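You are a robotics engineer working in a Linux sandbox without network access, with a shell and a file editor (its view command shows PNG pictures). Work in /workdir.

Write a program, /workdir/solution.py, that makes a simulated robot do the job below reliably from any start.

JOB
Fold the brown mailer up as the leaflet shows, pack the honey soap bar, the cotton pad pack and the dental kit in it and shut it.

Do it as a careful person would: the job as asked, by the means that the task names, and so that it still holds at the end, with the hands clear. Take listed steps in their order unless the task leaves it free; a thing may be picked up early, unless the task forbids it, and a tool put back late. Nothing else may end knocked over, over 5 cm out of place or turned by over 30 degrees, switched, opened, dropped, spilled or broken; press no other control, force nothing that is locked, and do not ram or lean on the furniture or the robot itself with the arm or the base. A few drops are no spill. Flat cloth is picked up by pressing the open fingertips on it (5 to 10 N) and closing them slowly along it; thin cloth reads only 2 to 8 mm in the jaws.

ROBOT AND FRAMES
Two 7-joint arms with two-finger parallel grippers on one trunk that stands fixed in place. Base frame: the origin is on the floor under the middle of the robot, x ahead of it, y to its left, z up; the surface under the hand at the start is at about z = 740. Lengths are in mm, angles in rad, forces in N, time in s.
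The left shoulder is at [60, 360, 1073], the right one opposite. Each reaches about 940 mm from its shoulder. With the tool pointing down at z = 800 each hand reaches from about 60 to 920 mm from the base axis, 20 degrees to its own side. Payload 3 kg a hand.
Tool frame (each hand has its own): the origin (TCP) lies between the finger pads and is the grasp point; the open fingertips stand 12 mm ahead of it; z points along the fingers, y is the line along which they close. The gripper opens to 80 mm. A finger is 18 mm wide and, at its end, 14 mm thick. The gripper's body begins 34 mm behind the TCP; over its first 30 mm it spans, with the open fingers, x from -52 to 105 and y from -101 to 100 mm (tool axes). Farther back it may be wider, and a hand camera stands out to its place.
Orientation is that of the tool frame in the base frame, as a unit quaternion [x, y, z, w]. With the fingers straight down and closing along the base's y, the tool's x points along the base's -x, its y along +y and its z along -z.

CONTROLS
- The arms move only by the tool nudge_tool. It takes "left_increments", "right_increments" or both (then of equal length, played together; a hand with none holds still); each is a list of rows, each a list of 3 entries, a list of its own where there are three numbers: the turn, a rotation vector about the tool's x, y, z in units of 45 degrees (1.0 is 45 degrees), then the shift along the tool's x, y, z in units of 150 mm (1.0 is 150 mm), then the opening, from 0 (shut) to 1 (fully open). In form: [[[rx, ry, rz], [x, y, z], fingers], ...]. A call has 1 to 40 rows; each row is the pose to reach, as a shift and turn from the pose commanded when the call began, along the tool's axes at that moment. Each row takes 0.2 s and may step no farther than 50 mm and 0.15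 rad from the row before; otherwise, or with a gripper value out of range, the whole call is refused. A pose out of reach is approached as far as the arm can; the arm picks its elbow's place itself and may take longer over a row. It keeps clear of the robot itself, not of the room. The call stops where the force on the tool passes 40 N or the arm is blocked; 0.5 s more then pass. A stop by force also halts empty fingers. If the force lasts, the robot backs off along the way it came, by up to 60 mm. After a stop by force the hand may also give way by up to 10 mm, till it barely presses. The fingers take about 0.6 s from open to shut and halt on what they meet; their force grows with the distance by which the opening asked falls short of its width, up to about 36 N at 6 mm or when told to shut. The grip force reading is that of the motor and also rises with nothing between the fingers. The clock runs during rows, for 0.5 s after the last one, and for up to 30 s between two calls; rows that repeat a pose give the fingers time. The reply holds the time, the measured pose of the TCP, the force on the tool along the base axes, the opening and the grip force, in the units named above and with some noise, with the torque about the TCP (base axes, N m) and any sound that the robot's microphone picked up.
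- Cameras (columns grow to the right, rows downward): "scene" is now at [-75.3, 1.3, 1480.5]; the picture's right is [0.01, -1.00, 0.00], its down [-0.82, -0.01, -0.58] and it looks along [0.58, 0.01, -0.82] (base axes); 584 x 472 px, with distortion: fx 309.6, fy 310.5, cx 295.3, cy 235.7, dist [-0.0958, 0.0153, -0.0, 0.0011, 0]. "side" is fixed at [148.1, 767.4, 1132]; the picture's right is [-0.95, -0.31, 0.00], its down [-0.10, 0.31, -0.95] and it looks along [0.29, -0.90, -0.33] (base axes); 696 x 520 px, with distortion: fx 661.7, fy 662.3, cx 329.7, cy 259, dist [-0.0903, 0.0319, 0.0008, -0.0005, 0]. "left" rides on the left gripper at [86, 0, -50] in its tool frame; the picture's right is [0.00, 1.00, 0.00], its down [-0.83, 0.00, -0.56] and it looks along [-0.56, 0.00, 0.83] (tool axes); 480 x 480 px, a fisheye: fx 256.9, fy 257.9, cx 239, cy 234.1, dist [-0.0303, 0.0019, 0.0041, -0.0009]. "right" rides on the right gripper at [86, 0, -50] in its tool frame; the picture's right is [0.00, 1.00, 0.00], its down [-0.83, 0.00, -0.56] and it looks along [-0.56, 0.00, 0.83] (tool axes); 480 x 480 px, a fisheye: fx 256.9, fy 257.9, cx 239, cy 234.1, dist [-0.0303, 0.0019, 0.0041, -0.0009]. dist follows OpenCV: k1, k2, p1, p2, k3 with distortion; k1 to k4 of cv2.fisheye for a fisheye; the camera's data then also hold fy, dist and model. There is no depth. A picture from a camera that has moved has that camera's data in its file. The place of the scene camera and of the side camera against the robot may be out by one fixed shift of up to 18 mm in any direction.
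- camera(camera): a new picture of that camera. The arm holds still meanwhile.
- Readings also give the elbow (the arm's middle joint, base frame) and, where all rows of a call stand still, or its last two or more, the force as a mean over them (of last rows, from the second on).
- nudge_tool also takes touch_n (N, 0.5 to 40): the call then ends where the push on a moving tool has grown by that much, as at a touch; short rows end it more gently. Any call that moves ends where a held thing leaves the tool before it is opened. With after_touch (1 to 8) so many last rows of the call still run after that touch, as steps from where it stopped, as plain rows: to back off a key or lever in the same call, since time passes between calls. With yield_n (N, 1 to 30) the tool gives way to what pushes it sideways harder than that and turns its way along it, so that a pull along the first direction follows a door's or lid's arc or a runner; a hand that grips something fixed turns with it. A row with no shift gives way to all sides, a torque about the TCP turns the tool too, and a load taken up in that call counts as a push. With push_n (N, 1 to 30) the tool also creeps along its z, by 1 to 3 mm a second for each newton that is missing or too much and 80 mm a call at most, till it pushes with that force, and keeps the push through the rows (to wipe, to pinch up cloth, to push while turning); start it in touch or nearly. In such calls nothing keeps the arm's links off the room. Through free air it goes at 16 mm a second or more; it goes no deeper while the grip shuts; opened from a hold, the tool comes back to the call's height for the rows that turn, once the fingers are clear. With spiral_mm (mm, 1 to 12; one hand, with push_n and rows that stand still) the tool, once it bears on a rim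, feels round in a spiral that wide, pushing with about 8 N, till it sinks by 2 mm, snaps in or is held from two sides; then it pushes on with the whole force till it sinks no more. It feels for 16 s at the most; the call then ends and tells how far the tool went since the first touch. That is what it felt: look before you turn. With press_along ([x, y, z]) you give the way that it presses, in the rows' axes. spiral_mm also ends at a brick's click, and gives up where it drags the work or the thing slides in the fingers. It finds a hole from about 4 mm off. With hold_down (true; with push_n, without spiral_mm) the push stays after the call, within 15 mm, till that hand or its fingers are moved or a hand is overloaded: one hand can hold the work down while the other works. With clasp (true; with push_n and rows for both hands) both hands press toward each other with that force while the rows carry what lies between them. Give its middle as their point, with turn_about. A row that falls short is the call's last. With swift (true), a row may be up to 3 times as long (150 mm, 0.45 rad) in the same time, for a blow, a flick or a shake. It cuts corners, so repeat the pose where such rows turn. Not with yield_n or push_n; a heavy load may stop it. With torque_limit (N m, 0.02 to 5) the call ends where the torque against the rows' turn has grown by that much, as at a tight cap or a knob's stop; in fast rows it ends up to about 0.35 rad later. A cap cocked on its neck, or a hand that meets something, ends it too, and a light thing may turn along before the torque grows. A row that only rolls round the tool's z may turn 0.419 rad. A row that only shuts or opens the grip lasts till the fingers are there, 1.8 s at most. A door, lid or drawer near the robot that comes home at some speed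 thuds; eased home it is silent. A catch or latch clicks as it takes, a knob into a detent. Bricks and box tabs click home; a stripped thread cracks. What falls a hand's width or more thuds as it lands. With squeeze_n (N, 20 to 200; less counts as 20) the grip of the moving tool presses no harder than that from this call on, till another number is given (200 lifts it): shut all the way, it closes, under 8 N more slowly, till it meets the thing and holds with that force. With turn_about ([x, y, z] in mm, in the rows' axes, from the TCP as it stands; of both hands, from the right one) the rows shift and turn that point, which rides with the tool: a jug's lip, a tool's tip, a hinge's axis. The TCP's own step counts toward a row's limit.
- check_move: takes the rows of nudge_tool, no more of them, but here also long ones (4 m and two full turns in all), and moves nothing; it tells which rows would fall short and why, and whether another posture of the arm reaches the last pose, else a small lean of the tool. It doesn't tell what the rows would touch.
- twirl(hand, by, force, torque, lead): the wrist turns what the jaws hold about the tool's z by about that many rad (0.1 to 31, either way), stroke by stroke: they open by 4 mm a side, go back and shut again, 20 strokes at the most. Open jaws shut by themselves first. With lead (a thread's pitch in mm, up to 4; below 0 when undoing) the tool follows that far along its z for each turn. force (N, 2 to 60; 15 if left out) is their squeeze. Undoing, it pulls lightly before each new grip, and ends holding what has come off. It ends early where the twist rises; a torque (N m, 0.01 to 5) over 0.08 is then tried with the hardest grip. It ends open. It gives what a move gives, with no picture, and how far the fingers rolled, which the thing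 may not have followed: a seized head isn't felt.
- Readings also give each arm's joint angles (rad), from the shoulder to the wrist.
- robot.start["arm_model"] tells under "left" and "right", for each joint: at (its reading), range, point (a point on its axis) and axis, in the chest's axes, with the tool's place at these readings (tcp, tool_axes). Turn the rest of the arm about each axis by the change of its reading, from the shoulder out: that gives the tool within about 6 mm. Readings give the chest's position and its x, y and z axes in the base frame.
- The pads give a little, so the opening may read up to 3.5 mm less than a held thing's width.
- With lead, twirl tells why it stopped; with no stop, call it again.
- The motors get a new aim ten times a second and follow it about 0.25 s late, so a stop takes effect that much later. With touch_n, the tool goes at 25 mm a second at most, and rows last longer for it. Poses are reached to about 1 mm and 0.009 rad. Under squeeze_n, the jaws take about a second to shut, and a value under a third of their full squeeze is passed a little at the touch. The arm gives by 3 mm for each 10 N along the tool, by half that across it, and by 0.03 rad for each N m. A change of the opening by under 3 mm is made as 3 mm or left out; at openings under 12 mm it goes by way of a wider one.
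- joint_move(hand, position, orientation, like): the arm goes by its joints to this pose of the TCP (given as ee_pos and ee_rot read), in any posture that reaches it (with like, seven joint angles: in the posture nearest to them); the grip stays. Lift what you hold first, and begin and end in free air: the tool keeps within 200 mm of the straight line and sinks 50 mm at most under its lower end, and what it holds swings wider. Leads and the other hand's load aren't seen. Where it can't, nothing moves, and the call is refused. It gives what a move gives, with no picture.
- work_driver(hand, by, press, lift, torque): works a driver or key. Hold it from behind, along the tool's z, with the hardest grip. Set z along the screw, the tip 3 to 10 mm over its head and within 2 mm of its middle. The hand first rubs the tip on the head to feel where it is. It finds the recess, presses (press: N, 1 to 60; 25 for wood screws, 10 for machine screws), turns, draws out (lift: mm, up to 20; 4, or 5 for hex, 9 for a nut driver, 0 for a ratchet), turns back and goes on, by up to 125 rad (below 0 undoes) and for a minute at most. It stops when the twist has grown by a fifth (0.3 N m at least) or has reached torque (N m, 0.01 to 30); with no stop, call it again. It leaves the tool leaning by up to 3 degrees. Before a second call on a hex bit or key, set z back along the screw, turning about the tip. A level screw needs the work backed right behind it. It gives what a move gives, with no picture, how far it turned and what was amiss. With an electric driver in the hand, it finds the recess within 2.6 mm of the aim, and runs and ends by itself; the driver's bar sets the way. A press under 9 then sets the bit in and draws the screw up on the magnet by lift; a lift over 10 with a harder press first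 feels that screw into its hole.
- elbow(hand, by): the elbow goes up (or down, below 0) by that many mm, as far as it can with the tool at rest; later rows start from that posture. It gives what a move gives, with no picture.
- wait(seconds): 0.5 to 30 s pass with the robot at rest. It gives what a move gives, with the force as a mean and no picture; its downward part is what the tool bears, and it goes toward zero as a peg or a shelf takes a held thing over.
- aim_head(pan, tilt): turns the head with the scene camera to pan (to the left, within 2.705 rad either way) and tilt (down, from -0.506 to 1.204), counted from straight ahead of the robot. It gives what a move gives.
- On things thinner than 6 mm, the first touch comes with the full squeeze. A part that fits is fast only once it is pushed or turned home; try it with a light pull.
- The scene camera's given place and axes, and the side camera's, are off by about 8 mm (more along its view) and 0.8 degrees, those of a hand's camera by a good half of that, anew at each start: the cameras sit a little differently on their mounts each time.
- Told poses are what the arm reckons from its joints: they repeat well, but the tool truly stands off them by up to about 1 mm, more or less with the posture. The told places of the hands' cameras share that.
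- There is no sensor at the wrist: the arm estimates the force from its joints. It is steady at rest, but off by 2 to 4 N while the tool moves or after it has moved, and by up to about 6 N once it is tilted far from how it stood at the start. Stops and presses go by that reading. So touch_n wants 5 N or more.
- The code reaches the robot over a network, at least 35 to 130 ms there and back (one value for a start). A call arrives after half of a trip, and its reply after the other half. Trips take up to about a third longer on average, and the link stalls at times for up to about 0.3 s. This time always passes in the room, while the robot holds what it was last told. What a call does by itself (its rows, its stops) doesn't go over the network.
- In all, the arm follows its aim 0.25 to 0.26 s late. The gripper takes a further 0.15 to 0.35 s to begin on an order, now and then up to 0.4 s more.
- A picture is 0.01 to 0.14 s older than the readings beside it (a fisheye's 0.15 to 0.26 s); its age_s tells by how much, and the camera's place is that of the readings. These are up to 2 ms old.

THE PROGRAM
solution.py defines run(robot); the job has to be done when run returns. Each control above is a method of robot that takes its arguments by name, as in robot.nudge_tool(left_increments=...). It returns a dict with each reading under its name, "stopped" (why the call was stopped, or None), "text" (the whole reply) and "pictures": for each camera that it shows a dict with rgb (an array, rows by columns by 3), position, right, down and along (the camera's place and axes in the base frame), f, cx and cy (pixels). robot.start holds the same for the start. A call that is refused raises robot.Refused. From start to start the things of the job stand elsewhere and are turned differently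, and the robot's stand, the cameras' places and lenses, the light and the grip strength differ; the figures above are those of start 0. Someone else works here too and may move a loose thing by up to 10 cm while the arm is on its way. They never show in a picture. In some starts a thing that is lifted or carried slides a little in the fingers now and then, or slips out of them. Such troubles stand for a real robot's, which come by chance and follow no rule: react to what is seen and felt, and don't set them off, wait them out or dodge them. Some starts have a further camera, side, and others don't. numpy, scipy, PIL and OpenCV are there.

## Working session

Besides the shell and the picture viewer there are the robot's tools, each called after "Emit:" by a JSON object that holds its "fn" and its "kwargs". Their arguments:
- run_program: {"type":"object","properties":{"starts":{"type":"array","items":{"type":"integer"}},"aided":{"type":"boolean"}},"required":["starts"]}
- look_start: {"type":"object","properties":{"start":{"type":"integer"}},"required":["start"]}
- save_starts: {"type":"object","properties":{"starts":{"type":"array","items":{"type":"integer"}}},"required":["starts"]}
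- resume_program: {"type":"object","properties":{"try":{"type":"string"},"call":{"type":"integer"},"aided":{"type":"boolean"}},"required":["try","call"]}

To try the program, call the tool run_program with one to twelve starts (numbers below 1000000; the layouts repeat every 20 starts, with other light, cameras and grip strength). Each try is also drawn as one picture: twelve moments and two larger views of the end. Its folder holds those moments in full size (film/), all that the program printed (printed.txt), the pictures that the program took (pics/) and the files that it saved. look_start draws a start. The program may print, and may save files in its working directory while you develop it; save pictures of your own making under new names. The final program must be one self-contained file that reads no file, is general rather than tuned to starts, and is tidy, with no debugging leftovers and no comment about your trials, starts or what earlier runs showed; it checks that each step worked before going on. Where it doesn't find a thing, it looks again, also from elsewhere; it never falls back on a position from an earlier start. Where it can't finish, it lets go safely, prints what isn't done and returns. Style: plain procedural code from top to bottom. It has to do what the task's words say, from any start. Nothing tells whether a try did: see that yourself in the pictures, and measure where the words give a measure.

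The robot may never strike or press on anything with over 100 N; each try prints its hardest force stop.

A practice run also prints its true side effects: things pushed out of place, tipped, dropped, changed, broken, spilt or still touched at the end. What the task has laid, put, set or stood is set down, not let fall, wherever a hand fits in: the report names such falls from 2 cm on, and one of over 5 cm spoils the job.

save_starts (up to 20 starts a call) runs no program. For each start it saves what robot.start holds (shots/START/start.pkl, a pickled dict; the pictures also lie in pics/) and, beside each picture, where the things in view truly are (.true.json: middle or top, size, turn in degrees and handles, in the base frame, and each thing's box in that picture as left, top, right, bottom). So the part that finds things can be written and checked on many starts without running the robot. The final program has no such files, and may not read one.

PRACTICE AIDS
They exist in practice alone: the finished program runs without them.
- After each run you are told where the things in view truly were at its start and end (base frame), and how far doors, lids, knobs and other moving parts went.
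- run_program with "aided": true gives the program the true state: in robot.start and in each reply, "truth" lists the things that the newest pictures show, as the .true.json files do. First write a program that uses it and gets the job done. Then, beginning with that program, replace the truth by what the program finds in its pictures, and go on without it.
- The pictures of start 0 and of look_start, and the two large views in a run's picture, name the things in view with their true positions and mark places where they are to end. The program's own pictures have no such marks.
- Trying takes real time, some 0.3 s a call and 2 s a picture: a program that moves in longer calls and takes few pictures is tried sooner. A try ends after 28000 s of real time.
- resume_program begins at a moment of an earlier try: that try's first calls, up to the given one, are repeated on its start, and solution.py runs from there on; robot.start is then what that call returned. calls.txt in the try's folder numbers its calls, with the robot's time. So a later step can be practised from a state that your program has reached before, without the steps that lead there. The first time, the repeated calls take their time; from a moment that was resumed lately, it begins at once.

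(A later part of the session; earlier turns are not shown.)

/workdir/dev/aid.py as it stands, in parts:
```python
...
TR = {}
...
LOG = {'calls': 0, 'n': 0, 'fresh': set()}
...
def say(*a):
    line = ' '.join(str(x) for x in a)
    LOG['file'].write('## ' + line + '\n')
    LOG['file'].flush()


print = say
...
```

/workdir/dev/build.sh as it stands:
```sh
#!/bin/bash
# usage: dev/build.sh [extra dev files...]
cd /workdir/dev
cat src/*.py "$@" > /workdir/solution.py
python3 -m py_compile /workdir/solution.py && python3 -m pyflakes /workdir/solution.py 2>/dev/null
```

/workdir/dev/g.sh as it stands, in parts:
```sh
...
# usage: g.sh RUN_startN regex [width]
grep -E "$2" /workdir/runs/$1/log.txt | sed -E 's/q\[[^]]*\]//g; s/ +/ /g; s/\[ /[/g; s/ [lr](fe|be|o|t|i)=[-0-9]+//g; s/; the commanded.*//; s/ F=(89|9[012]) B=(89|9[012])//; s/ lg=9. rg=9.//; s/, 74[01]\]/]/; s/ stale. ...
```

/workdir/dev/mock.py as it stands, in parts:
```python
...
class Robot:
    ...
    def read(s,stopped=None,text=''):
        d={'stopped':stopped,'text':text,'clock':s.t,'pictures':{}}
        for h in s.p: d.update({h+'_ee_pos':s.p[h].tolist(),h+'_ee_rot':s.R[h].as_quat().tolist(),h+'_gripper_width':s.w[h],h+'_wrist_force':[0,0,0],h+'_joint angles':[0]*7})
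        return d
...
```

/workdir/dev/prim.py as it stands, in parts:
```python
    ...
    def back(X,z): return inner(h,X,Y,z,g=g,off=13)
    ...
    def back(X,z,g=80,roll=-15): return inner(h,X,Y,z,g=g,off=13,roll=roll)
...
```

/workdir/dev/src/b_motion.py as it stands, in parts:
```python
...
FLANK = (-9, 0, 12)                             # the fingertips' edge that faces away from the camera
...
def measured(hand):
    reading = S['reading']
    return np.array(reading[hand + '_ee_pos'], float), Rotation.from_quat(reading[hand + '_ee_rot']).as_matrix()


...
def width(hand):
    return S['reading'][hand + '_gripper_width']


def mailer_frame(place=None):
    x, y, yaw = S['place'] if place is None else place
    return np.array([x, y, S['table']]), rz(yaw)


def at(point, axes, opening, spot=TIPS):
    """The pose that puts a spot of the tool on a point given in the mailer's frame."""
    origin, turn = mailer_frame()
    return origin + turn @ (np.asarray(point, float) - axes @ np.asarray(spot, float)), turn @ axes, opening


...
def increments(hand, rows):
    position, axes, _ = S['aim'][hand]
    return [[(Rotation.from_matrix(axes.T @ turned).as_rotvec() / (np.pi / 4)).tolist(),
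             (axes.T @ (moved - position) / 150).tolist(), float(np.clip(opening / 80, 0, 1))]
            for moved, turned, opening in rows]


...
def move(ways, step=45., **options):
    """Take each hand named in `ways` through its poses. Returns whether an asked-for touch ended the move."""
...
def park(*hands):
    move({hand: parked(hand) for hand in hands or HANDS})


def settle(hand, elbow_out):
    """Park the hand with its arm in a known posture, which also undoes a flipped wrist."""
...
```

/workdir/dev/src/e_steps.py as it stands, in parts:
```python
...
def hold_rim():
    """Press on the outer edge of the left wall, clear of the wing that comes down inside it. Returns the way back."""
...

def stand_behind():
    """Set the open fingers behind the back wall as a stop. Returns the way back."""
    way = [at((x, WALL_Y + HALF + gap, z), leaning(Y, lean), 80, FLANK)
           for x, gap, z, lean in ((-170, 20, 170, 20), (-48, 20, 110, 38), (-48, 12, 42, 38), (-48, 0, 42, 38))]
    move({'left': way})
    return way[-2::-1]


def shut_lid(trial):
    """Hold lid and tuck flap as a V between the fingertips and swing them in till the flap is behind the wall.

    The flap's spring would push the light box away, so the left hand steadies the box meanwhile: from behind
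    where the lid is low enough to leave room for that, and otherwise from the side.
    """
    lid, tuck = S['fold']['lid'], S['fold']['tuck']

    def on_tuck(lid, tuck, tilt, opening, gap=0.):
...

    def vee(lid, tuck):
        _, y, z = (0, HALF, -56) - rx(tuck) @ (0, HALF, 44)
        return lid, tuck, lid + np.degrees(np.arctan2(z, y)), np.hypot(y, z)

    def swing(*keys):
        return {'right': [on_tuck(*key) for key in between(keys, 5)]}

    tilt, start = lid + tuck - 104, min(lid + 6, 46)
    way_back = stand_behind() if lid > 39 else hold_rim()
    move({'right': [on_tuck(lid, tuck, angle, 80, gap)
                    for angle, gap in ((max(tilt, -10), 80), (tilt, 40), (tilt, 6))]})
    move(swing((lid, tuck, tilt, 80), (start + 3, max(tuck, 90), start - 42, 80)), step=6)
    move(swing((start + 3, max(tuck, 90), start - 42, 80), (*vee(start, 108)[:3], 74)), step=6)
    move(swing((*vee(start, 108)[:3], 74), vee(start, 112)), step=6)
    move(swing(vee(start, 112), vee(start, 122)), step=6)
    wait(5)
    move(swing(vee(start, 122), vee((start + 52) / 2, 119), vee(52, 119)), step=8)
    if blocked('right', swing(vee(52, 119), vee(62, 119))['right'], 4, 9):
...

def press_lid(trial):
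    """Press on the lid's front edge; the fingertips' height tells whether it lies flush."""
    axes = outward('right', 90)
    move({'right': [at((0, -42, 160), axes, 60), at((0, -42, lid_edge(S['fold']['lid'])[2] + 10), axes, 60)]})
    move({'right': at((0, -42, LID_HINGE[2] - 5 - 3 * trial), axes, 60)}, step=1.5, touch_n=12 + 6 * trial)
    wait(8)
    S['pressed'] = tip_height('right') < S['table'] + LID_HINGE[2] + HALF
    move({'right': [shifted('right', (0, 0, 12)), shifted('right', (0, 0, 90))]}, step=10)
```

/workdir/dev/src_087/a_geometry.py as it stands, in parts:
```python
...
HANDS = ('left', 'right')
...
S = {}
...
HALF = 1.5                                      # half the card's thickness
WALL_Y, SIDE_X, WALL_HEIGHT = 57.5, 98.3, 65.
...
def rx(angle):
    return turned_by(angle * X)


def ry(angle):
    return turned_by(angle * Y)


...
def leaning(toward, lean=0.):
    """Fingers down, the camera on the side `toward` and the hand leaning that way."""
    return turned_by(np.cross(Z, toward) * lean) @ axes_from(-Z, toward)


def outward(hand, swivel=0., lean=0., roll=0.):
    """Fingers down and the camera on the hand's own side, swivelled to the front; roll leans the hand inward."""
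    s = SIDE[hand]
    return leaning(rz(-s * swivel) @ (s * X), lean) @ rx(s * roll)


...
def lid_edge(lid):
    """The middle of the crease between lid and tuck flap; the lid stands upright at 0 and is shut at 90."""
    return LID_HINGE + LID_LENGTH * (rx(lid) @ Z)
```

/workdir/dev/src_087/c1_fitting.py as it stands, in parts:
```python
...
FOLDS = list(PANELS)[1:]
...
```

View /workdir/runs/090_start184/film.png

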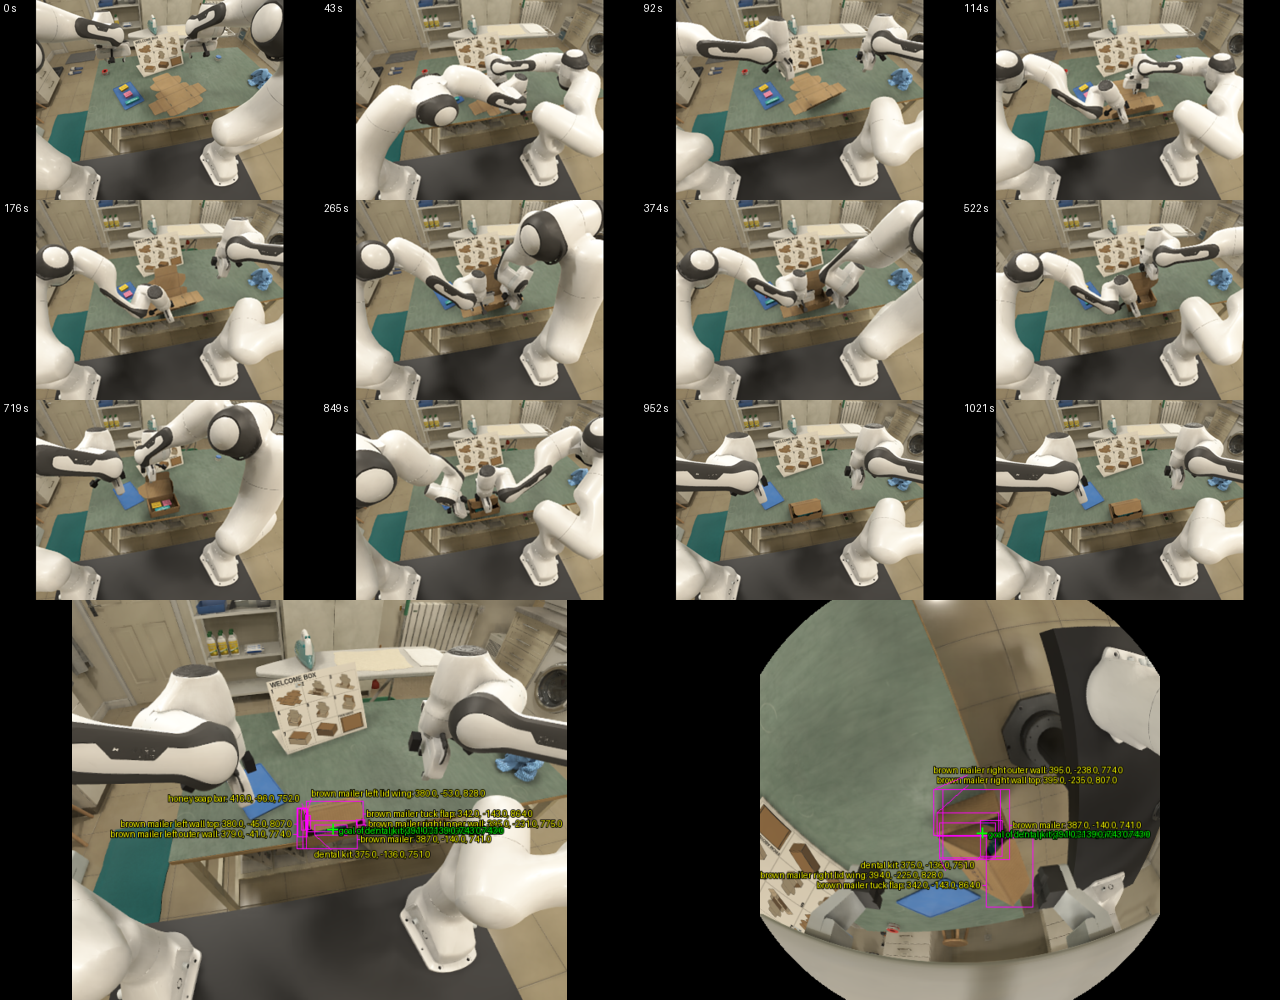

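```bash
cd /workdir; awk '$1>=302 && $1<=378' runs/088_start184/log.txt | sed -E 's/q\[[^]]*\]//g; s/ +/ /g; s/\[ /[/g; s/ [lr](fe|be|o|i)=[-0-9]+//g; s/ F=(89|9[012]) B=(89|9[012])//; s/, 74[01]\]/]/; s/stopped in row/row/; s/the force on the tool//; s/ rt=[0-9]+//; s/(shut_lid|swing|steady_box|touch_down)://g' | cut -c1-170
```

```text
302 t806 settle:314 L=5 T=69 lt=85 lg=91 rg=92 M[427, -129] y-85 t0 
303 t809 1336 1364 |l [-101 -1 72] F[-1 1 0] w63 L=5 T=69 lt=85 lg=91 rg=92 M[427, -129] y-85 t0 
304 t812 285 1337 1364 |l [-101 -1 67] F[1 0 0] w63 L=5 T=69 lt=85 lg=91 rg=92 M[427, -129] y-85 t0 !! row 13 (left hand):  changed by as much as was asked; the commanded
305 t814 1338 1364 |l [-102 -1 66] F[1 -2 5] w63 L=5 T=69 lt=85 lg=91 rg=92 M[427, -129] y-85 t0 
306 t817 1366 |l [-101 -1 65] F[-2 0 3] w63 |r [0 45 177] F[0 0 0] w80 L=5 T=69 lt=85 lg=91 rg=92 M[427, -129] y-85 t0 
307 t820 1361 1367 |l [-101 -1 65] F[-2 0 3] w63 |r [0 24 147] F[1 -1 2] w80 L=13 T=88 lt=85 lg=91 rg=92 M[427, -129] y-85 t0 
308 t821 1361 1368 |l [-101 -1 65] F[-2 0 2] w63 |r [0 29 136] F[-1 -1 2] w75 L=11 T=106 lt=85 lg=91 rg=92 M[427, -130] y-85 t0 
309 t823 1361 1369 |l [-101 -1 65] F[-2 0 3] w63 |r [1 25 139] F[-1 -1 2] w59 L=11 T=111 lt=85 lg=91 rg=92 M[427, -130] y-85 t0 
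310 t824 1361 1371 |l [-101 -1 65] F[-1 0 3] w63 |r [0 27 136] F[2 0 3] w52 L=11 T=121 lt=85 lg=91 rg=92 M[427, -130] y-85 t0 
311 t830 1372 |l [-101 -1 65] F[-1 0 3] w63 |r [0 27 136] F[1 0 3] w52 L=11 T=121 lt=85 lg=91 rg=92 M[427, -130] y-85 t0 
312 t833 1361 1373 |l [-101 -1 64] F[-2 -1 2] w63 |r [0 -13 97] F[3 0 4] w54 L=49 T=120 lt=85 lg=91 rg=92 M[426, -131] y-85 t0 
313 t835 1361 1374 |l [-102 -1 64] F[-1 0 -1] w63 |r [0 -17 86] F[2 -1 2] w54 L=59 T=120 lt=85 lg=91 rg=92 M[427, -131] y-85 t0 !! row 5 (left hand):  changed by as much 
314 t838 1361 1376 |l [-101 -1 63] F[-2 0 0] w63 |r [0 26 138] F[1 1 2] w59 L=18 T=107 lt=85 lg=91 rg=92 M[433, -133, 742] y-85 t1 
315 t840 1361 1371 |l [-101 -1 63] F[-1 1 -1] w63 |r [0 31 132] F[2 -1 7] w43 L=24 T=129 lt=85 lg=91 rg=92 M[439, -132, 742] y-85 t1 
316 t846 1372 |l [-101 -1 63] F[-2 2 -1] w63 |r [-1 31 132] F[1 -1 6] w43 L=24 T=129 lt=85 lg=91 rg=92 M[439, -132, 742] y-85 t1 
317 t849 1361 1373 |l [-101 -1 63] F[-1 0 0] w63 |r [0 -11 97] F[2 0 2] w53 L=57 T=105 lt=85 lg=91 rg=92 M[439, -132] y-85 t0 
318 t850 1361 1374 |l [-101 -1 63] F[-1 1 0] w63 |r [0 -12 96] F[2 1 2] w53 L=58 T=104 lt=85 lg=91 rg=92 M[440, -132] y-85 t0 !! row 3 (right hand):  changed by as much a
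319 t853 1361 1376 |l [-101 -1 63] F[-2 1 -1] w63 |r [0 25 138] F[1 0 1] w60 L=28 T=87 lt=85 lg=91 rg=92 M[448, -133] y-85 t0 
320 t855 1361 1371 |l [-101 -1 64] F[-2 3 1] w63 |r [0 34 134] F[5 -8 16] w39 F=90 B=84 L=39 T=123 lt=85 lg=91 rg=92 M[448, -132, 743] y-85 t1 
321 t861 1372 |l [-101 -1 64] F[-2 3 1] w63 |r [-1 34 134] F[5 -7 16] w39 F=90 B=84 L=39 T=122 lt=85 lg=91 rg=92 M[448, -132, 743] y-85 t1 
322 t864 1361 1373 |l [-101 -1 63] F[-1 1 0] w63 |r [0 -13 97] F[2 -1 2] w54 F=90 B=84 L=60 T=91 lt=85 lg=91 rg=92 M[446, -132] y-85 t0 
323 t865 1361 1374 |l [-101 -1 63] F[-1 1 0] w63 |r [-1 -16 84] F[4 1 3] w54 F=90 B=84 L=68 T=90 lt=85 lg=91 rg=92 M[447, -132] y-85 t0 
324 t868 1379 |l [-171 -1 144] F[0 0 -1] w63 |r [-1 -16 84] F[4 0 3] w54 L=68 T=90 lt=85 lg=91 rg=92 M[447, -132] y-85 t0 
325 t869 1381 |l [-171 -1 144] F[0 0 -1] w63 |r [0 -22 84] F[3 2 2] w58 L=70 T=77 lt=85 lg=91 rg=92 M[445, -133] y-85 t0 
326 t871 1381 |l [-171 -1 144] F[-1 -1 -2] w63 |r [0 -34 82] F[2 1 3] w80 L=72 T=76 lt=85 lg=91 rg=92 M[439, -133] y-85 t0 
327 t873 1382 |l [-171 -1 144] F[-1 -1 -2] w63 |r [-1 -37 66] F[5 -2 11] w80 L=85 T=62 lt=85 lg=91 rg=92 M[438, -134] y-85 t0 
328 t876 1383 |l [-171 -1 144] F[-1 -1 -1] w63 |r [1 -38 153] F[2 0 0] w80 L=47 T=67 lt=85 lg=91 rg=92 M[433, -134] y-86 t0 
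329 t878 views_from:630 look:639 look:1706 L=47 T=67 lt=85 lg=91 rg=92 M[433, -134] y-86 t0 
333 t883 1336 1364 |l [-101 -1 72] F[-1 0 0] w63 L=47 T=67 lt=85 lg=91 rg=92 M[433, -134] y-86 t0 
334 t886 285 1337 1364 |l [-101 0 67] F[-2 1 2] w63 L=47 T=67 lt=85 lg=91 rg=92 M[433, -134] y-86 t0 !! row 12 (left hand):  changed by as much as was asked; the commande
335 t887 1338 1364 |l [-101 0 67] F[-2 0 6] w63 L=47 T=67 lt=85 lg=91 rg=92 M[433, -134] y-86 t0 
336 t890 1366 |l [-101 0 66] F[-1 1 6] w63 |r [0 -28 140] F[1 -1 1] w80 L=47 T=67 lt=86 lg=91 rg=92 M[433, -134] y-86 t0 
337 t892 1361 1367 |l [-101 0 66] F[-1 1 7] w63 |r [-1 -18 110] F[3 0 1] w80 L=50 T=89 lt=86 lg=91 rg=92 M[433, -134] y-86 t0 
338 t893 1361 1368 |l [-101 0 66] F[-2 1 5] w63 |r [0 -7 106] F[3 -1 2] w75 L=49 T=103 lt=86 lg=91 rg=92 M[435, -135] y-85 t0 
339 t895 1361 1369 |l [-101 0 66] F[-2 1 4] w63 |r [0 -12 106] F[2 -1 1] w59 L=50 T=104 lt=86 lg=91 rg=92 M[437, -136] y-84 t0 
340 t896 1361 1371 |l [-101 0 64] F[-2 0 1] w63 |r [0 -8 104] F[2 -1 3] w52 L=52 T=111 lt=86 lg=91 rg=92 M[441, -137] y-85 t0 
341 t902 1372 |l [-101 0 64] F[-2 0 0] w63 |r [0 -8 104] F[3 0 2] w52 L=52 T=111 lt=86 lg=91 rg=92 M[441, -137] y-85 t0 
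342 t905 1361 1373 |l [-101 0 64] F[0 1 -2] w63 |r [1 -12 97] F[3 0 0] w53 L=61 T=92 lt=86 lg=91 rg=92 M[451, -137] y-85 t0 
343 t907 1361 1374 |l [-101 0 64] F[0 1 -2] w63 |r [0 -17 85] F[3 0 0] w54 L=69 T=88 lt=86 lg=91 rg=92 M[453, -137] y-85 t0 
344 t909 1379 |l [-171 0 144] F[-2 -1 -1] w63 |r [0 -17 85] F[2 0 0] w54 L=68 T=87 lt=86 lg=91 rg=92 M[453, -137] y-85 t0 
345 t911 1381 |l [-171 0 144] F[-2 -1 0] w63 |r [0 -22 85] F[2 0 1] w61 L=70 T=77 lt=86 lg=91 rg=92 M[452, -137] y-85 t0 
346 t913 1381 |l [-171 0 144] F[-1 0 -1] w63 |r [0 -34 81] F[3 1 1] w80 L=73 T=76 lt=86 lg=91 rg=92 M[446, -138] y-86 t0 
347 t915 1382 |l [-171 0 144] F[-2 0 -1] w63 |r [0 -38 67] F[3 -1 8] w80 L=85 T=63 lt=86 lg=91 rg=92 M[444, -138] y-86 t0 
348 t918 1383 |l [-171 0 144] F[-2 0 0] w63 |r [0 -38 154] F[3 1 0] w80 L=49 T=66 lt=86 lg=91 rg=92 M[439, -139] y-86 t0 
349 t920 views_from:630 look:639 look:1706 L=49 T=66 lt=86 lg=91 rg=92 M[439, -139] y-86 t0 
353 t925 1336 1364 |l [-101 0 72] F[-1 0 0] w64 L=49 T=66 lt=86 lg=91 rg=92 M[439, -139] y-86 t0 
354 t928 285 1337 1364 |l [-101 0 67] F[-2 0 0] w64 L=49 T=66 lt=86 lg=91 rg=92 M[439, -139] y-86 t0 !! row 11 (left hand):  changed by as much as was asked; the commande
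355 t929 1338 1364 |l [-101 0 67] F[-3 -2 6] w64 L=49 T=66 lt=86 lg=91 rg=92 M[439, -139] y-86 t0 
356 t932 1366 |l [-101 0 66] F[-2 0 8] w64 |r [0 -30 136] F[1 1 2] w80 L=49 T=66 lt=86 lg=91 rg=92 M[439, -139] y-86 t0 
357 t934 1361 1367 |l [-101 0 66] F[-2 0 8] w64 |r [0 -17 110] F[2 1 2] w80 L=50 T=88 lt=86 lg=91 rg=92 M[439, -139] y-86 t0 
358 t936 1361 1368 |l [-101 0 66] F[-2 0 7] w64 |r [0 -7 106] F[2 0 1] w74 L=50 T=104 lt=86 lg=91 rg=92 M[440, -139] y-85 t0 
359 t937 1361 1369 |l [-101 0 65] F[-2 -2 4] w64 |r [0 -11 105] F[3 1 0] w57 L=50 T=106 lt=86 lg=91 rg=92 M[443, -140] y-85 t0 
360 t939 1361 1371 |l [-101 0 65] F[-2 0 3] w64 |r [0 -7 104] F[3 0 1] w51 L=52 T=113 lt=86 lg=91 rg=92 M[446, -140, 742] y-85 t0 
361 t944 1372 |l [-101 0 65] F[-2 0 3] w64 |r [0 -7 104] F[3 0 1] w51 L=52 T=113 lt=86 lg=91 rg=92 M[446, -140] y-85 t0 
362 t947 1361 1373 |l [-101 0 64] F[-2 0 1] w64 |r [0 -12 97] F[2 1 1] w54 L=59 T=102 lt=86 lg=91 rg=92 M[451, -141] y-85 t0 
363 t948 1361 1374 |l [-101 0 64] F[-2 1 -1] w64 |r [0 -13 96] F[2 1 1] w54 L=60 T=98 lt=86 lg=91 rg=92 M[454, -142] y-85 t0 !! row 2 (right hand):  changed by as much as
364 t951 1361 1376 |l [-101 0 64] F[-1 -1 0] w64 |r [0 -11 105] F[2 0 1] w60 L=57 T=79 lt=86 lg=91 rg=92 M[459, -141] y-85 t0 
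365 t952 1361 1371 |l [-101 0 64] F[1 1 0] w64 |r [0 -2 103] F[2 -1 1] w43 L=61 T=87 lt=86 lg=91 rg=92 M[470, -140] y-85 t0 
366 t958 1372 |l [-101 0 64] F[1 1 -1] w64 |r [0 -2 103] F[2 -1 1] w43 L=61 T=86 lt=86 lg=91 rg=92 M[471, -140] y-85 t0 
367 t961 1361 1373 |l [-101 0 64] F[1 1 0] w64 |r [0 -11 97] F[3 1 1] w54 L=63 T=77 lt=86 lg=91 rg=92 M[467, -141] y-86 t0 
368 t962 1361 1374 |l [-101 0 64] F[0 2 0] w64 |r [0 -15 84] F[2 0 0] w54 L=70 T=78 lt=86 lg=91 rg=92 M[467, -141] y-85 t0 
369 t965 1379 |l [-172 0 144] F[-2 0 0] w64 |r [0 -15 85] F[2 1 1] w54 L=70 T=78 lt=86 lg=91 rg=92 M[467, -141] y-85 t0 
370 t966 1381 |l [-171 0 144] F[-2 0 0] w64 |r [0 -21 84] F[2 2 0] w58 L=72 T=77 lt=86 lg=91 rg=92 M[464, -141] y-86 t0 
371 t968 1381 |l [-171 0 144] F[-1 -1 1] w64 |r [0 -33 81] F[2 3 0] w80 L=73 T=76 lt=86 lg=91 rg=92 M[458, -142] y-86 t0 
372 t970 1382 |l [-171 0 144] F[-1 -1 0] w64 |r [0 -36 71] F[4 0 4] w80 L=81 T=76 lt=86 lg=91 rg=92 M[456, -143] y-86 t0 !! row 9 (right hand):  changed by as much as was
373 t972 1383 |l [-171 0 144] F[-1 0 0] w64 |r [1 -35 161] F[2 1 -1] w80 L=49 T=76 lt=86 lg=91 rg=92 M[451, -144] y-86 t0 
374 t975 views_from:630 look:639 look:1706 L=49 T=76 lt=86 lg=91 rg=92 M[451, -144] y-86 t0 
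```

```bash
cd /workdir; cat dev/model.py | head -90
```

```text
import numpy as np, cv2
from scipy.spatial.transform import Rotation as Rot
def rot(a,d): return Rot.from_rotvec(np.asarray(a,float)*np.radians(d)).as_matrix()
def rect(x0,x1,y0,y1): return [(x0,y0),(x1,y0),(x1,y1),(x0,y1)]
PAN={'M':(None,None,None,rect(-98,98,-57.5,57.5)),
 'F':('M',(0,-57.5),(0,-1),rect(-95,95,-122.5,-57.5)),'B':('M',(0,57.5),(0,1),rect(-95,95,57.5,122.4)),
 'L':('B',(0,122.4),(0,1),rect(-87,87,122.4,234)),'T':('L',(0,234),(0,1),[(-81,234),(81,234),(81,275),(75,287),(63,292.5),(-63,292.5),(-75,287),(-81,275)])}
for s,n in ((-1,'l'),(1,'r')):
    m=lambda P,t=1:[(s*x,t*y) for x,y in P]
    ear=[(95,60),(148,60),(148,103),(123,120),(95,121)]
    PAN[n+'fe']=('F',(s*95,0),(s,0),m(ear,-1)); PAN[n+'be']=('B',(s*95,0),(s,0),m(ear))
    PAN[n+'o']=('M',(s*98.3,0),(s,0),m(rect(98.3,163.3,-58,58))); PAN[n+'t']=(n+'o',(s*163.3,0),(s,0),m(rect(163.3,170.1,-56,56)))
    PAN[n+'i']=(n+'t',(s*170.1,0),(s,0),m([(170.1,-54),(232,-51),(232,51),(170.1,54)]))
    PAN[n+'w']=('L',(s*87,0),(s,0),m([(87,125),(106,131),(123,141),(135,156),(141,173),(141,207),(87,227)]))
def frames(A):
    T={'M':(np.eye(3),np.zeros(3))}
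    for k,(par,hp,u,_) in PAN.items():
        if par is None: continue
        Q=rot(np.cross([u[0],u[1],0],[0,0,1]),A.get(k,0)); h=np.array([hp[0],hp[1],1.5]); R,t=T[par]
        T[k]=(R@Q,R@(h-Q@h)+t)
    return T
def fill(P,d=3):
    P=np.array(P,np.float32); o=[]
    for a,b in zip(P,np.roll(P,-1,0)):
        n=int(np.linalg.norm(b-a)/1.5)+1; o+=[a+(b-a)*i/n for i in range(n)]
    for x in np.arange(P[:,0].min(),P[:,0].max(),d):
        for y in np.arange(P[:,1].min(),P[:,1].max(),d):
            if cv2.pointPolygonTest(P,(float(x),float(y)),False)>0: o.append((x,y))
    o=np.array(o); return np.c_[o,np.full(len(o),1.5)]
PTS={k:fill(v[3]) for k,v in PAN.items()}
def points(A):
    return {k:PTS[k]@R.T+t for k,(R,t) in frames(A).items()}
def sbox(p,lo,hi):
    d=np.maximum(lo-p,p-hi); return np.linalg.norm(np.maximum(d,0),axis=1)+np.minimum(d.max(1),0)
def handsdf(p,g):
    o={}; z=p[:,2]; n=len(p); c=lambda *a:np.column_stack([np.broadcast_to(v,n) for v in a])
    t=np.interp(z,[-34,-5,12],[27,15,13]); w=np.interp(z,[-34,12],[10.5,9])
    o['f+']=sbox(p,c(-w,g/2,-34),c(w,g/2+t,12)); o['f-']=sbox(p,c(-w,-g/2-t,-34),c(w,-g/2,12))
    b=np.interp(z,[-80,-34],[32,20]); o['body']=sbox(p,c(-b,-101,-100),c(b,101,-34))
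    o['bbox']=sbox(p,c(-52,-16,-88),c(-20,16,-50)); o['cam']=np.minimum(sbox(p,c(75,-12,-88),c(105,12,-50)),sbox(p,c(0,-12,-100),c(90,12,-80)))
    o['wrist']=np.maximum(np.hypot(p[:,0],p[:,1])-48,np.maximum(z+100,-300-z))
    return o
TABLE=np.array([(x,y,0.) for x in range(-450,451,6) for y in range(-350,400,6)])
def clear(A,p,R,g,lim=8):
    """p,R: TCP in the box frame"""
    out=[]; Q=points(A); Q['table']=TABLE
    for k,q in Q.items():
        for part,d in handsdf((q-p)@R,g).items():
            m=d.min()-(0 if k=='table' else 1.5)
            if m<lim: out.append(f'{part}/{k} {m:.0f}')
    return ', '.join(out)
def touch(A,key,p,R,g,lo=0,hi=180):
    """least angle of one panel at which it is clear of the hand, searched down from hi"""
    for a in np.arange(hi,lo-1,-2):
        Rr,t=frames({**A,key:a})[key]
        if min(d.min() for d in handsdf((PTS[key]@Rr.T+t-p)@R,g).values())<1.5: return a+2
    return None
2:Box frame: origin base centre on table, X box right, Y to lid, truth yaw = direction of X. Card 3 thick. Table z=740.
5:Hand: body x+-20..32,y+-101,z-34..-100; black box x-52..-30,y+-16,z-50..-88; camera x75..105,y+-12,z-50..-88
11:Run 007: friction lift of flat edge WORKS (closed vertical finger side face, tip z~1, preload>=2mm; lateral stiffness 2.3N/mm) but holder must press the BASE panel itself (else weakest crease bends). push_n+hold_down holds well. touch step .7mm/row, touch_n
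```

```bash
cd /workdir; cat > dev/_probe.py <<'P'


def run(robot):
    S.update(robot=robot, reading=robot.start, clicks=0, carrying=False, pressed=False, locked=set(), table=740.,
             place=np.array([430., -125, -86]), fold=dict.fromkeys(FOLDS, 0.))
    S['aim'] = {hand: (*measured(hand), width(hand)) for hand in HANDS}
    park()
    settle('left', False)
    settle('right', True)
    park()

    def on_tuck(lid, tuck, tilt, opening, gap=0.):
        point = lid_edge(lid) + rx(lid + tuck) @ (0, HALF + gap, 44)
        return at(point, rx(tilt) @ outward('right'), opening, (0, opening / 2, 12))

    def vee(lid, tuck):
        _, y, z = (0, HALF, -56) - rx(tuck) @ (0, HALF, 44)
        return lid, tuck, lid + np.degrees(np.arctan2(z, y)), np.hypot(y, z)

    keys = [(49, 90, 4, 80), (*vee(46, 108)[:3], 74), vee(46, 112), vee(46, 122), vee(52, 119), vee(62, 119)]
    out = open('probe.txt', 'w')
    out.write(str(np.round(keys)) + '\n')
    for lean, z, roll, x in ((38, 42, 0, -48), (38, 30, 0, -48), (44, 42, 0, -48), (50, 55, 0, -48), (38, 42, 12, -48), (38, 42, 22, -48),
                             (38, 42, -12, -48), (44, 45, 12, -48), (30, 20, 0, -48), (38, 42, 0, -70), (38, 42, 0, -90)):
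        axes = ry(-roll) @ leaning(Y, lean)
        left = [at((xx, WALL_Y + HALF + gap, zz), a, 80, FLANK) for xx, gap, zz, a in ((-170, 20, 170, leaning(Y, 20)), (x, 20, 110, axes), (x, 0, z, axes))]
        line = f'lean {lean} z {z} roll {roll} x {x}:'
        for extra in (-10, 0, 10, 20):
            right = [S['aim']['right']] * 3 + [on_tuck(47, 66, 9, 80, 80)] + [(p + mailer_frame()[1] @ (0, extra, 0), a, o) for p, a, o in (on_tuck(*k) for k in keys)]
            lefts = left + [left[-1]] * (len(right) - 3)
            try:
                r = robot.check_move(left_increments=increments('left', lefts), right_increments=increments('right', right))
                text = r['text']
            except robot.Refused as why:
                text = 'REFUSED ' + str(why)
            out.write(f'{line} extra {extra}: {text[:400]!r}\n')
            out.flush()
P
dev/build.sh _probe.py
```

```text
(no output)
```

Emit:
{"fn": "run_program", "kwargs": {"starts": [0], "aided": true}}

```text
start 0: the program ran to its end; ended at 10 s after 47 calls; force stops 0; side effects: none; picture: runs/091_start0/film.png
truly, at the start (base frame, mm): brown mailer middle [403.0, -194.0, 741.0], turned -76.0 degrees; honey soap bar middle [544.0, 147.0, 753.0], turned 45.0 degrees; brown mailer inside top [407.0, -193.0, 743.0], turned -76.0 degrees; cotton pad pack middle [496.0, 215.0, 752.0], turned 38.0 degrees; dental kit middle [453.0, 276.0, 752.0], turned 32.0 degrees; brown mailer lid middle [576.0, -150.0, 741.0], turned to -0.0 degrees (shut 90.0, open 0.0); brown mailer right lid wing middle [604.0, -258.0, 741.0], turned to 0.0 degrees (shut 90.0, open 0.0); brown mailer tuck flap middle [658.0, -129.0, 741.0], turned to -0.0 degrees (shut 90.0, open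 0.0); brown mailer back wall middle [491.0, -172.0, 741.0], turned to -0.0 degrees (shut 90.0, open 0.0); mailer leaflet middle [835.0, -217.0, 873.0], turned -96.0 degrees; brown mailer right back ear middle [519.0, -289.0, 741.0], turned to 0.0 degrees (shut 90.0, open 0.0); brown mailer left lid wing middle [549.0, -43.0, 741.0], turned to 0.0 degrees (shut 90.0, open 0.0); brown mailer left back ear middle [459.0, -56.0, 741.0], turned to 0.0 degrees (shut 90.0, open 0.0); welcome goods tray middle [500.0, 209.0, 744.0], turned 35.0 degrees; brown mailer right outer wall middle [436.0, -321.0, 741.0], turned to -0.0 degrees (shut 90.0, open 0.0); brown mailer right wall top middle [444.0, -356.0, 741.0], turned to 0.0 degrees (shut 90.0, open 0.0)
truly, at the end (base frame, mm): brown mailer middle [403.0, -194.0, 741.0], turned -76.0 degrees; honey soap bar middle [544.0, 147.0, 753.0], turned 45.0 degrees; brown mailer inside top [407.0, -193.0, 743.0], turned -76.0 degrees; cotton pad pack middle [496.0, 215.0, 752.0], turned 38.0 degrees; dental kit middle [453.0, 276.0, 752.0], turned 32.0 degrees; brown mailer right wall top middle [444.0, -356.0, 741.0], turned to 0.0 degrees (shut 90.0, open 0.0); brown mailer right outer wall middle [436.0, -321.0, 741.0], turned to -0.0 degrees (shut 90.0, open 0.0); brown mailer right inner wall middle [453.0, -390.0, 741.0], turned to 0.0 degrees (shut 90.0, open 0.0); brown mailer right front ear middle [347.0, -333.0, 741.0], turned to -0.0 degrees (shut 90.0, open 0.0); brown mailer left inner wall middle [353.0, 1.0, 741.0], turned to 0.0 degrees (shut 90.0, open 0.0); welcome goods tray middle [500.0, 209.0, 744.0], turned 35.0 degrees; brown mailer right back ear middle [519.0, -289.0, 741.0], turned to 0.0 degrees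 (shut 90.0, open 0.0); brown mailer left wall top middle [362.0, -33.0, 741.0], turned to 0.0 degrees (shut 90.0, open 0.0); brown mailer front wall middle [316.0, -217.0, 741.0], turned to 0.0 degrees (shut 90.0, open 0.0); brown mailer left back ear middle [459.0, -56.0, 741.0], turned to 0.0 degrees (shut 90.0, open 0.0); brown mailer left outer wall middle [371.0, -68.0, 741.0], turned to -0.0 degrees (shut 90.0, open 0.0)
truly, parts that move: brown mailer lid turns from 90 (shut) to 0 (open) degrees: -0 at the start, -0 to -0 on the way, -0 at the end; brown mailer right lid wing turns from 90 (shut) to 0 (open) degrees: 0 at the start, 0 to 0 on the way, 0 at the end; brown mailer tuck flap turns from 90 (shut) to 0 (open) degrees: -0 at the start, -0 to -0 on the way, -0 at the end; brown mailer back wall turns from 90 (shut) to 0 (open) degrees: -0 at the start, -0 to -0 on the way, -0 at the end; brown mailer right back ear turns from 90 (shut) to 0 (open) degrees: 0 at the start, 0 to 0 on the way, 0 at the end; brown mailer left lid wing turns from 90 (shut) to 0 (open) degrees: 0 at the start, 0 to 0 on the way, 0 at the end; brown mailer left back ear turns from 90 (shut) to 0 (open) degrees: 0 at the start, 0 to 0 on the way, 0 at the end; brown mailer right outer wall turns from 90 (shut) to 0 (open) degrees: -0 at the start, -0 to -0 on the way, -0 at the end
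```

```bash
cd /workdir; python3 - <<'E'
import re
for l in open('runs/091_start0/probe.txt'):
    l=re.sub(r'the arm would meet the other arm; short by','MEET',l)
    print(l.rstrip()[:230])
E
```

```text
[[ 49.  90.   4.  80.]
 [ 46. 108.   1.  74.]
 [ 46. 112.   2.  59.]
 [ 46. 122.   5.  52.]
 [ 52. 119.  11.  54.]
 [ 62. 119.  21.  54.]]
lean 38 z 42 roll 0 x -48: extra -10: 'every row is in reach'
lean 38 z 42 roll 0 x -48: extra 0: 'right hand would fall short: row 5, 6, 7, 8 (row 5: MEET 17.0 mm and 0.017 rad; another posture of the arm reaches the last pose)'
lean 38 z 42 roll 0 x -48: extra 10: 'right hand would fall short: row 5, 6, 7, 8 (row 5: MEET 51.0 mm and 0.052 rad; another posture of the arm reaches the last pose)'
lean 38 z 42 roll 0 x -48: extra 20: 'right hand would fall short: row 5, 6, 7, 8, 9, 10 (row 5: MEET 69.0 mm and 0.052 rad; another posture of the arm reaches the last pose)'
lean 38 z 30 roll 0 x -48: extra -10: 'right hand would fall short: row 6, 7, 8 (row 6: MEET 10.0 mm and 0.052 rad; another posture of the arm reaches the last pose)'
lean 38 z 30 roll 0 x -48: extra 0: 'right hand would fall short: row 5, 6, 7, 8 (row 5: MEET 41.0 mm and 0.035 rad; another posture of the arm reaches the last pose)'
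lean 38 z 30 roll 0 x -48: extra 10: 'right hand would fall short: row 5, 6, 7, 8, 9 (row 5: MEET 63.0 mm and 0.052 rad; another posture of the arm reaches the last pose)'
lean 38 z 30 roll 0 x -48: extra 20: 'right hand would fall short: row 5, 6, 7, 8, 9, 10 (row 5: MEET 76.0 mm and 0.07 rad; another posture of the arm reaches the last pose)'
lean 44 z 42 roll 0 x -48: extra -10: 'every row is in reach'
lean 44 z 42 roll 0 x -48: extra 0: 'every row is in reach'
lean 44 z 42 roll 0 x -48: extra 10: 'right hand would fall short: row 6 (row 6: MEET 5.0 mm and 0.017 rad; another posture of the arm reaches the last pose)'
lean 44 z 42 roll 0 x -48: extra 20: 'right hand would fall short: row 6, 7, 8 (row 6: MEET 12.0 mm and 0.052 rad; another posture of the arm reaches the last pose)'
lean 50 z 55 roll 0 x -48: extra -10: 'every row is in reach'
lean 50 z 55 roll 0 x -48: extra 0: 'every row is in reach'
lean 50 z 55 roll 0 x -48: extra 10: 'every row is in reach'
lean 50 z 55 roll 0 x -48: extra 20: 'every row is in reach'
lean 38 z 42 roll 12 x -48: extra -10: 'every row is in reach'
lean 38 z 42 roll 12 x -48: extra 0: 'every row is in reach'
lean 38 z 42 roll 12 x -48: extra 10: 'right hand would fall short: row 6, 7, 8 (row 6: MEET 12.0 mm and 0.052 rad; another posture of the arm reaches the last pose)'
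lean 38 z 42 roll 12 x -48: extra 20: 'right hand would fall short: row 5, 6, 7, 8 (row 5: MEET 25.0 mm and 0.017 rad; another posture of the arm reaches the last pose)'
lean 38 z 42 roll 22 x -48: extra -10: 'every row is in reach'
lean 38 z 42 roll 22 x -48: extra 0: 'every row is in reach'
lean 38 z 42 roll 22 x -48: extra 10: 'every row is in reach'
lean 38 z 42 roll 22 x -48: extra 20: 'every row is in reach'
lean 38 z 42 roll -12 x -48: extra -10: 'right hand would fall short: row 6, 7 (row 6: MEET 9.0 mm and 0.035 rad; another posture of the arm reaches the last pose)'
lean 38 z 42 roll -12 x -48: extra 0: 'right hand would fall short: row 5, 6, 7, 8 (row 5: MEET 60.0 mm and 0.052 rad; another posture of the arm reaches the last pose)'
lean 38 z 42 roll -12 x -48: extra 10: 'right hand would fall short: row 5, 6, 7, 8, 9 (row 5: MEET 82.0 mm and 0.052 rad; another posture of the arm reaches the last pose)'
lean 38 z 42 roll -12 x -48: extra 20: 'right hand would fall short: row 5, 6, 7, 8, 9, 10 (row 5: MEET 95.0 mm and 0.07 rad; another posture of the arm reaches the last pose)'
lean 44 z 45 roll 12 x -48: extra -10: 'every row is in reach'
lean 44 z 45 roll 12 x -48: extra 0: 'every row is in reach'
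lean 44 z 45 roll 12 x -48: extra 10: 'every row is in reach'
lean 44 z 45 roll 12 x -48: extra 20: 'every row is in reach'
lean 30 z 20 roll 0 x -48: extra -10: 'right hand would fall short: row 4, 5, 6, 7, 8, 9, 10 (row 4: MEET 14.0 mm and 0.017 rad; another posture of the arm reaches the last pose)'
lean 30 z 20 roll 0 x -48: extra 0: 'right hand would fall short: row 4, 5, 6, 7, 8, 9, 10 (row 4: MEET 14.0 mm and 0.017 rad; another posture of the arm reaches the last pose)'
lean 30 z 20 roll 0 x -48: extra 10: 'right hand would fall short: row 4, 5, 6, 7, 8, 9, 10 (row 4: MEET 14.0 mm and 0.017 rad; another posture of the arm reaches the last pose)'
lean 30 z 20 roll 0 x -48: extra 20: 'right hand would fall short: row 4, 5, 6, 7, 8, 9, 10 (row 4: MEET 14.0 mm and 0.017 rad; another posture of the arm reaches the last pose)'
lean 38 z 42 roll 0 x -70: extra -10: 'every row is in reach'
lean 38 z 42 roll 0 x -70: extra 0: 'right hand would fall short: row 6, 7, 8 (row 6: MEET 10.0 mm and 0.052 rad; another posture of the arm reaches the last pose)'
lean 38 z 42 roll 0 x -70: extra 10: 'right hand would fall short: row 5, 6, 7, 8 (row 5: MEET 24.0 mm and 0.017 rad; another posture of the arm reaches the last pose)'
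lean 38 z 42 roll 0 x -70: extra 20: 'right hand would fall short: row 5, 6, 7, 8, 9 (row 5: MEET 45.0 mm and 0.035 rad; another posture of the arm reaches the last pose)'
lean 38 z 42 roll 0 x -90: extra -10: 'every row is in reach'
lean 38 z 42 roll 0 x -90: extra 0: 'every row is in reach'
lean 38 z 42 roll 0 x -90: extra 10: 'right hand would fall short: row 6 (row 6: MEET 5.0 mm and 0.017 rad; another posture of the arm reaches the last pose)'
lean 38 z 42 roll 0 x -90: extra 20: 'right hand would fall short: row 5, 6, 7, 8 (row 5: MEET 21.0 mm and 0.017 rad; another posture of the arm reaches the last pose)'
```

```bash
cd /workdir; python3 - <<'E'
p='dev/src/e_steps.py'; s=open(p).read()
old=s[s.index('def stand_behind():'):s.index('def shut_lid(trial):')]
new='''def stand_behind():
    """Set the open fingers behind the back wall as a stop, leaning clear of the other hand. Returns the way back."""
    way = [at((x, WALL_Y + HALF + gap, z), ry(-22) @ leaning(Y, lean), 80, FLANK)
           for x, gap, z, lean in ((-170, 20, 170, 20), (-45, 20, 120, 38), (-45, 12, 42, 38), (-45, 0, 42, 38))]
    move({'left': way})
    return way[-2::-1]


'''
s=s.replace(old,new)
s=s.replace('''    tilt, start = lid + tuck - 104, min(lid + 6, 46)
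    way_back = stand_behind() if lid > 39 else hold_rim()
''','''    tilt = lid + tuck - 104
    start, way_back = (46, stand_behind()) if lid > 25 else (lid + 6, hold_rim())
''')
open(p,'w').write(s)
src=s[s.index('def shut_lid(trial):'):s.index('def press_lid(trial):')]
import re
def variant(name,T):
    v=src.replace('def shut_lid','def '+name)
    v=re.sub(r'\b(108|112|122|119)\b',str(T),v)
    return v
inj='\n\n'+variant('shut_outside',88)+variant('shut_on_wall',102)+'''
_true_shut, _plain_survey = shut_lid, survey


def survey():
    _plain_survey()
    LOG['kind'] = int(TR['brown mailer']['centre'][0] + TR['brown mailer']['centre'][1]) % 4
    say('INJECT kind', LOG['kind'])


def shut_lid(trial):
    return (_true_shut if trial else (shut_outside, shut_outside, shut_on_wall, _true_shut)[LOG['kind']])(trial)
'''
open('dev/_inj3.py','w').write(inj)
E
dev/build.sh aid.py aid_vision.py _inj3.py; python3 dev/mock.py 080_start84 2>&1 | tail -5
```

```text
## SURVEY seen  M[ 509.1 -271.5  289.4] z739.3 slide [0. 0. 0.]
## Traceback (most recent call last):
```

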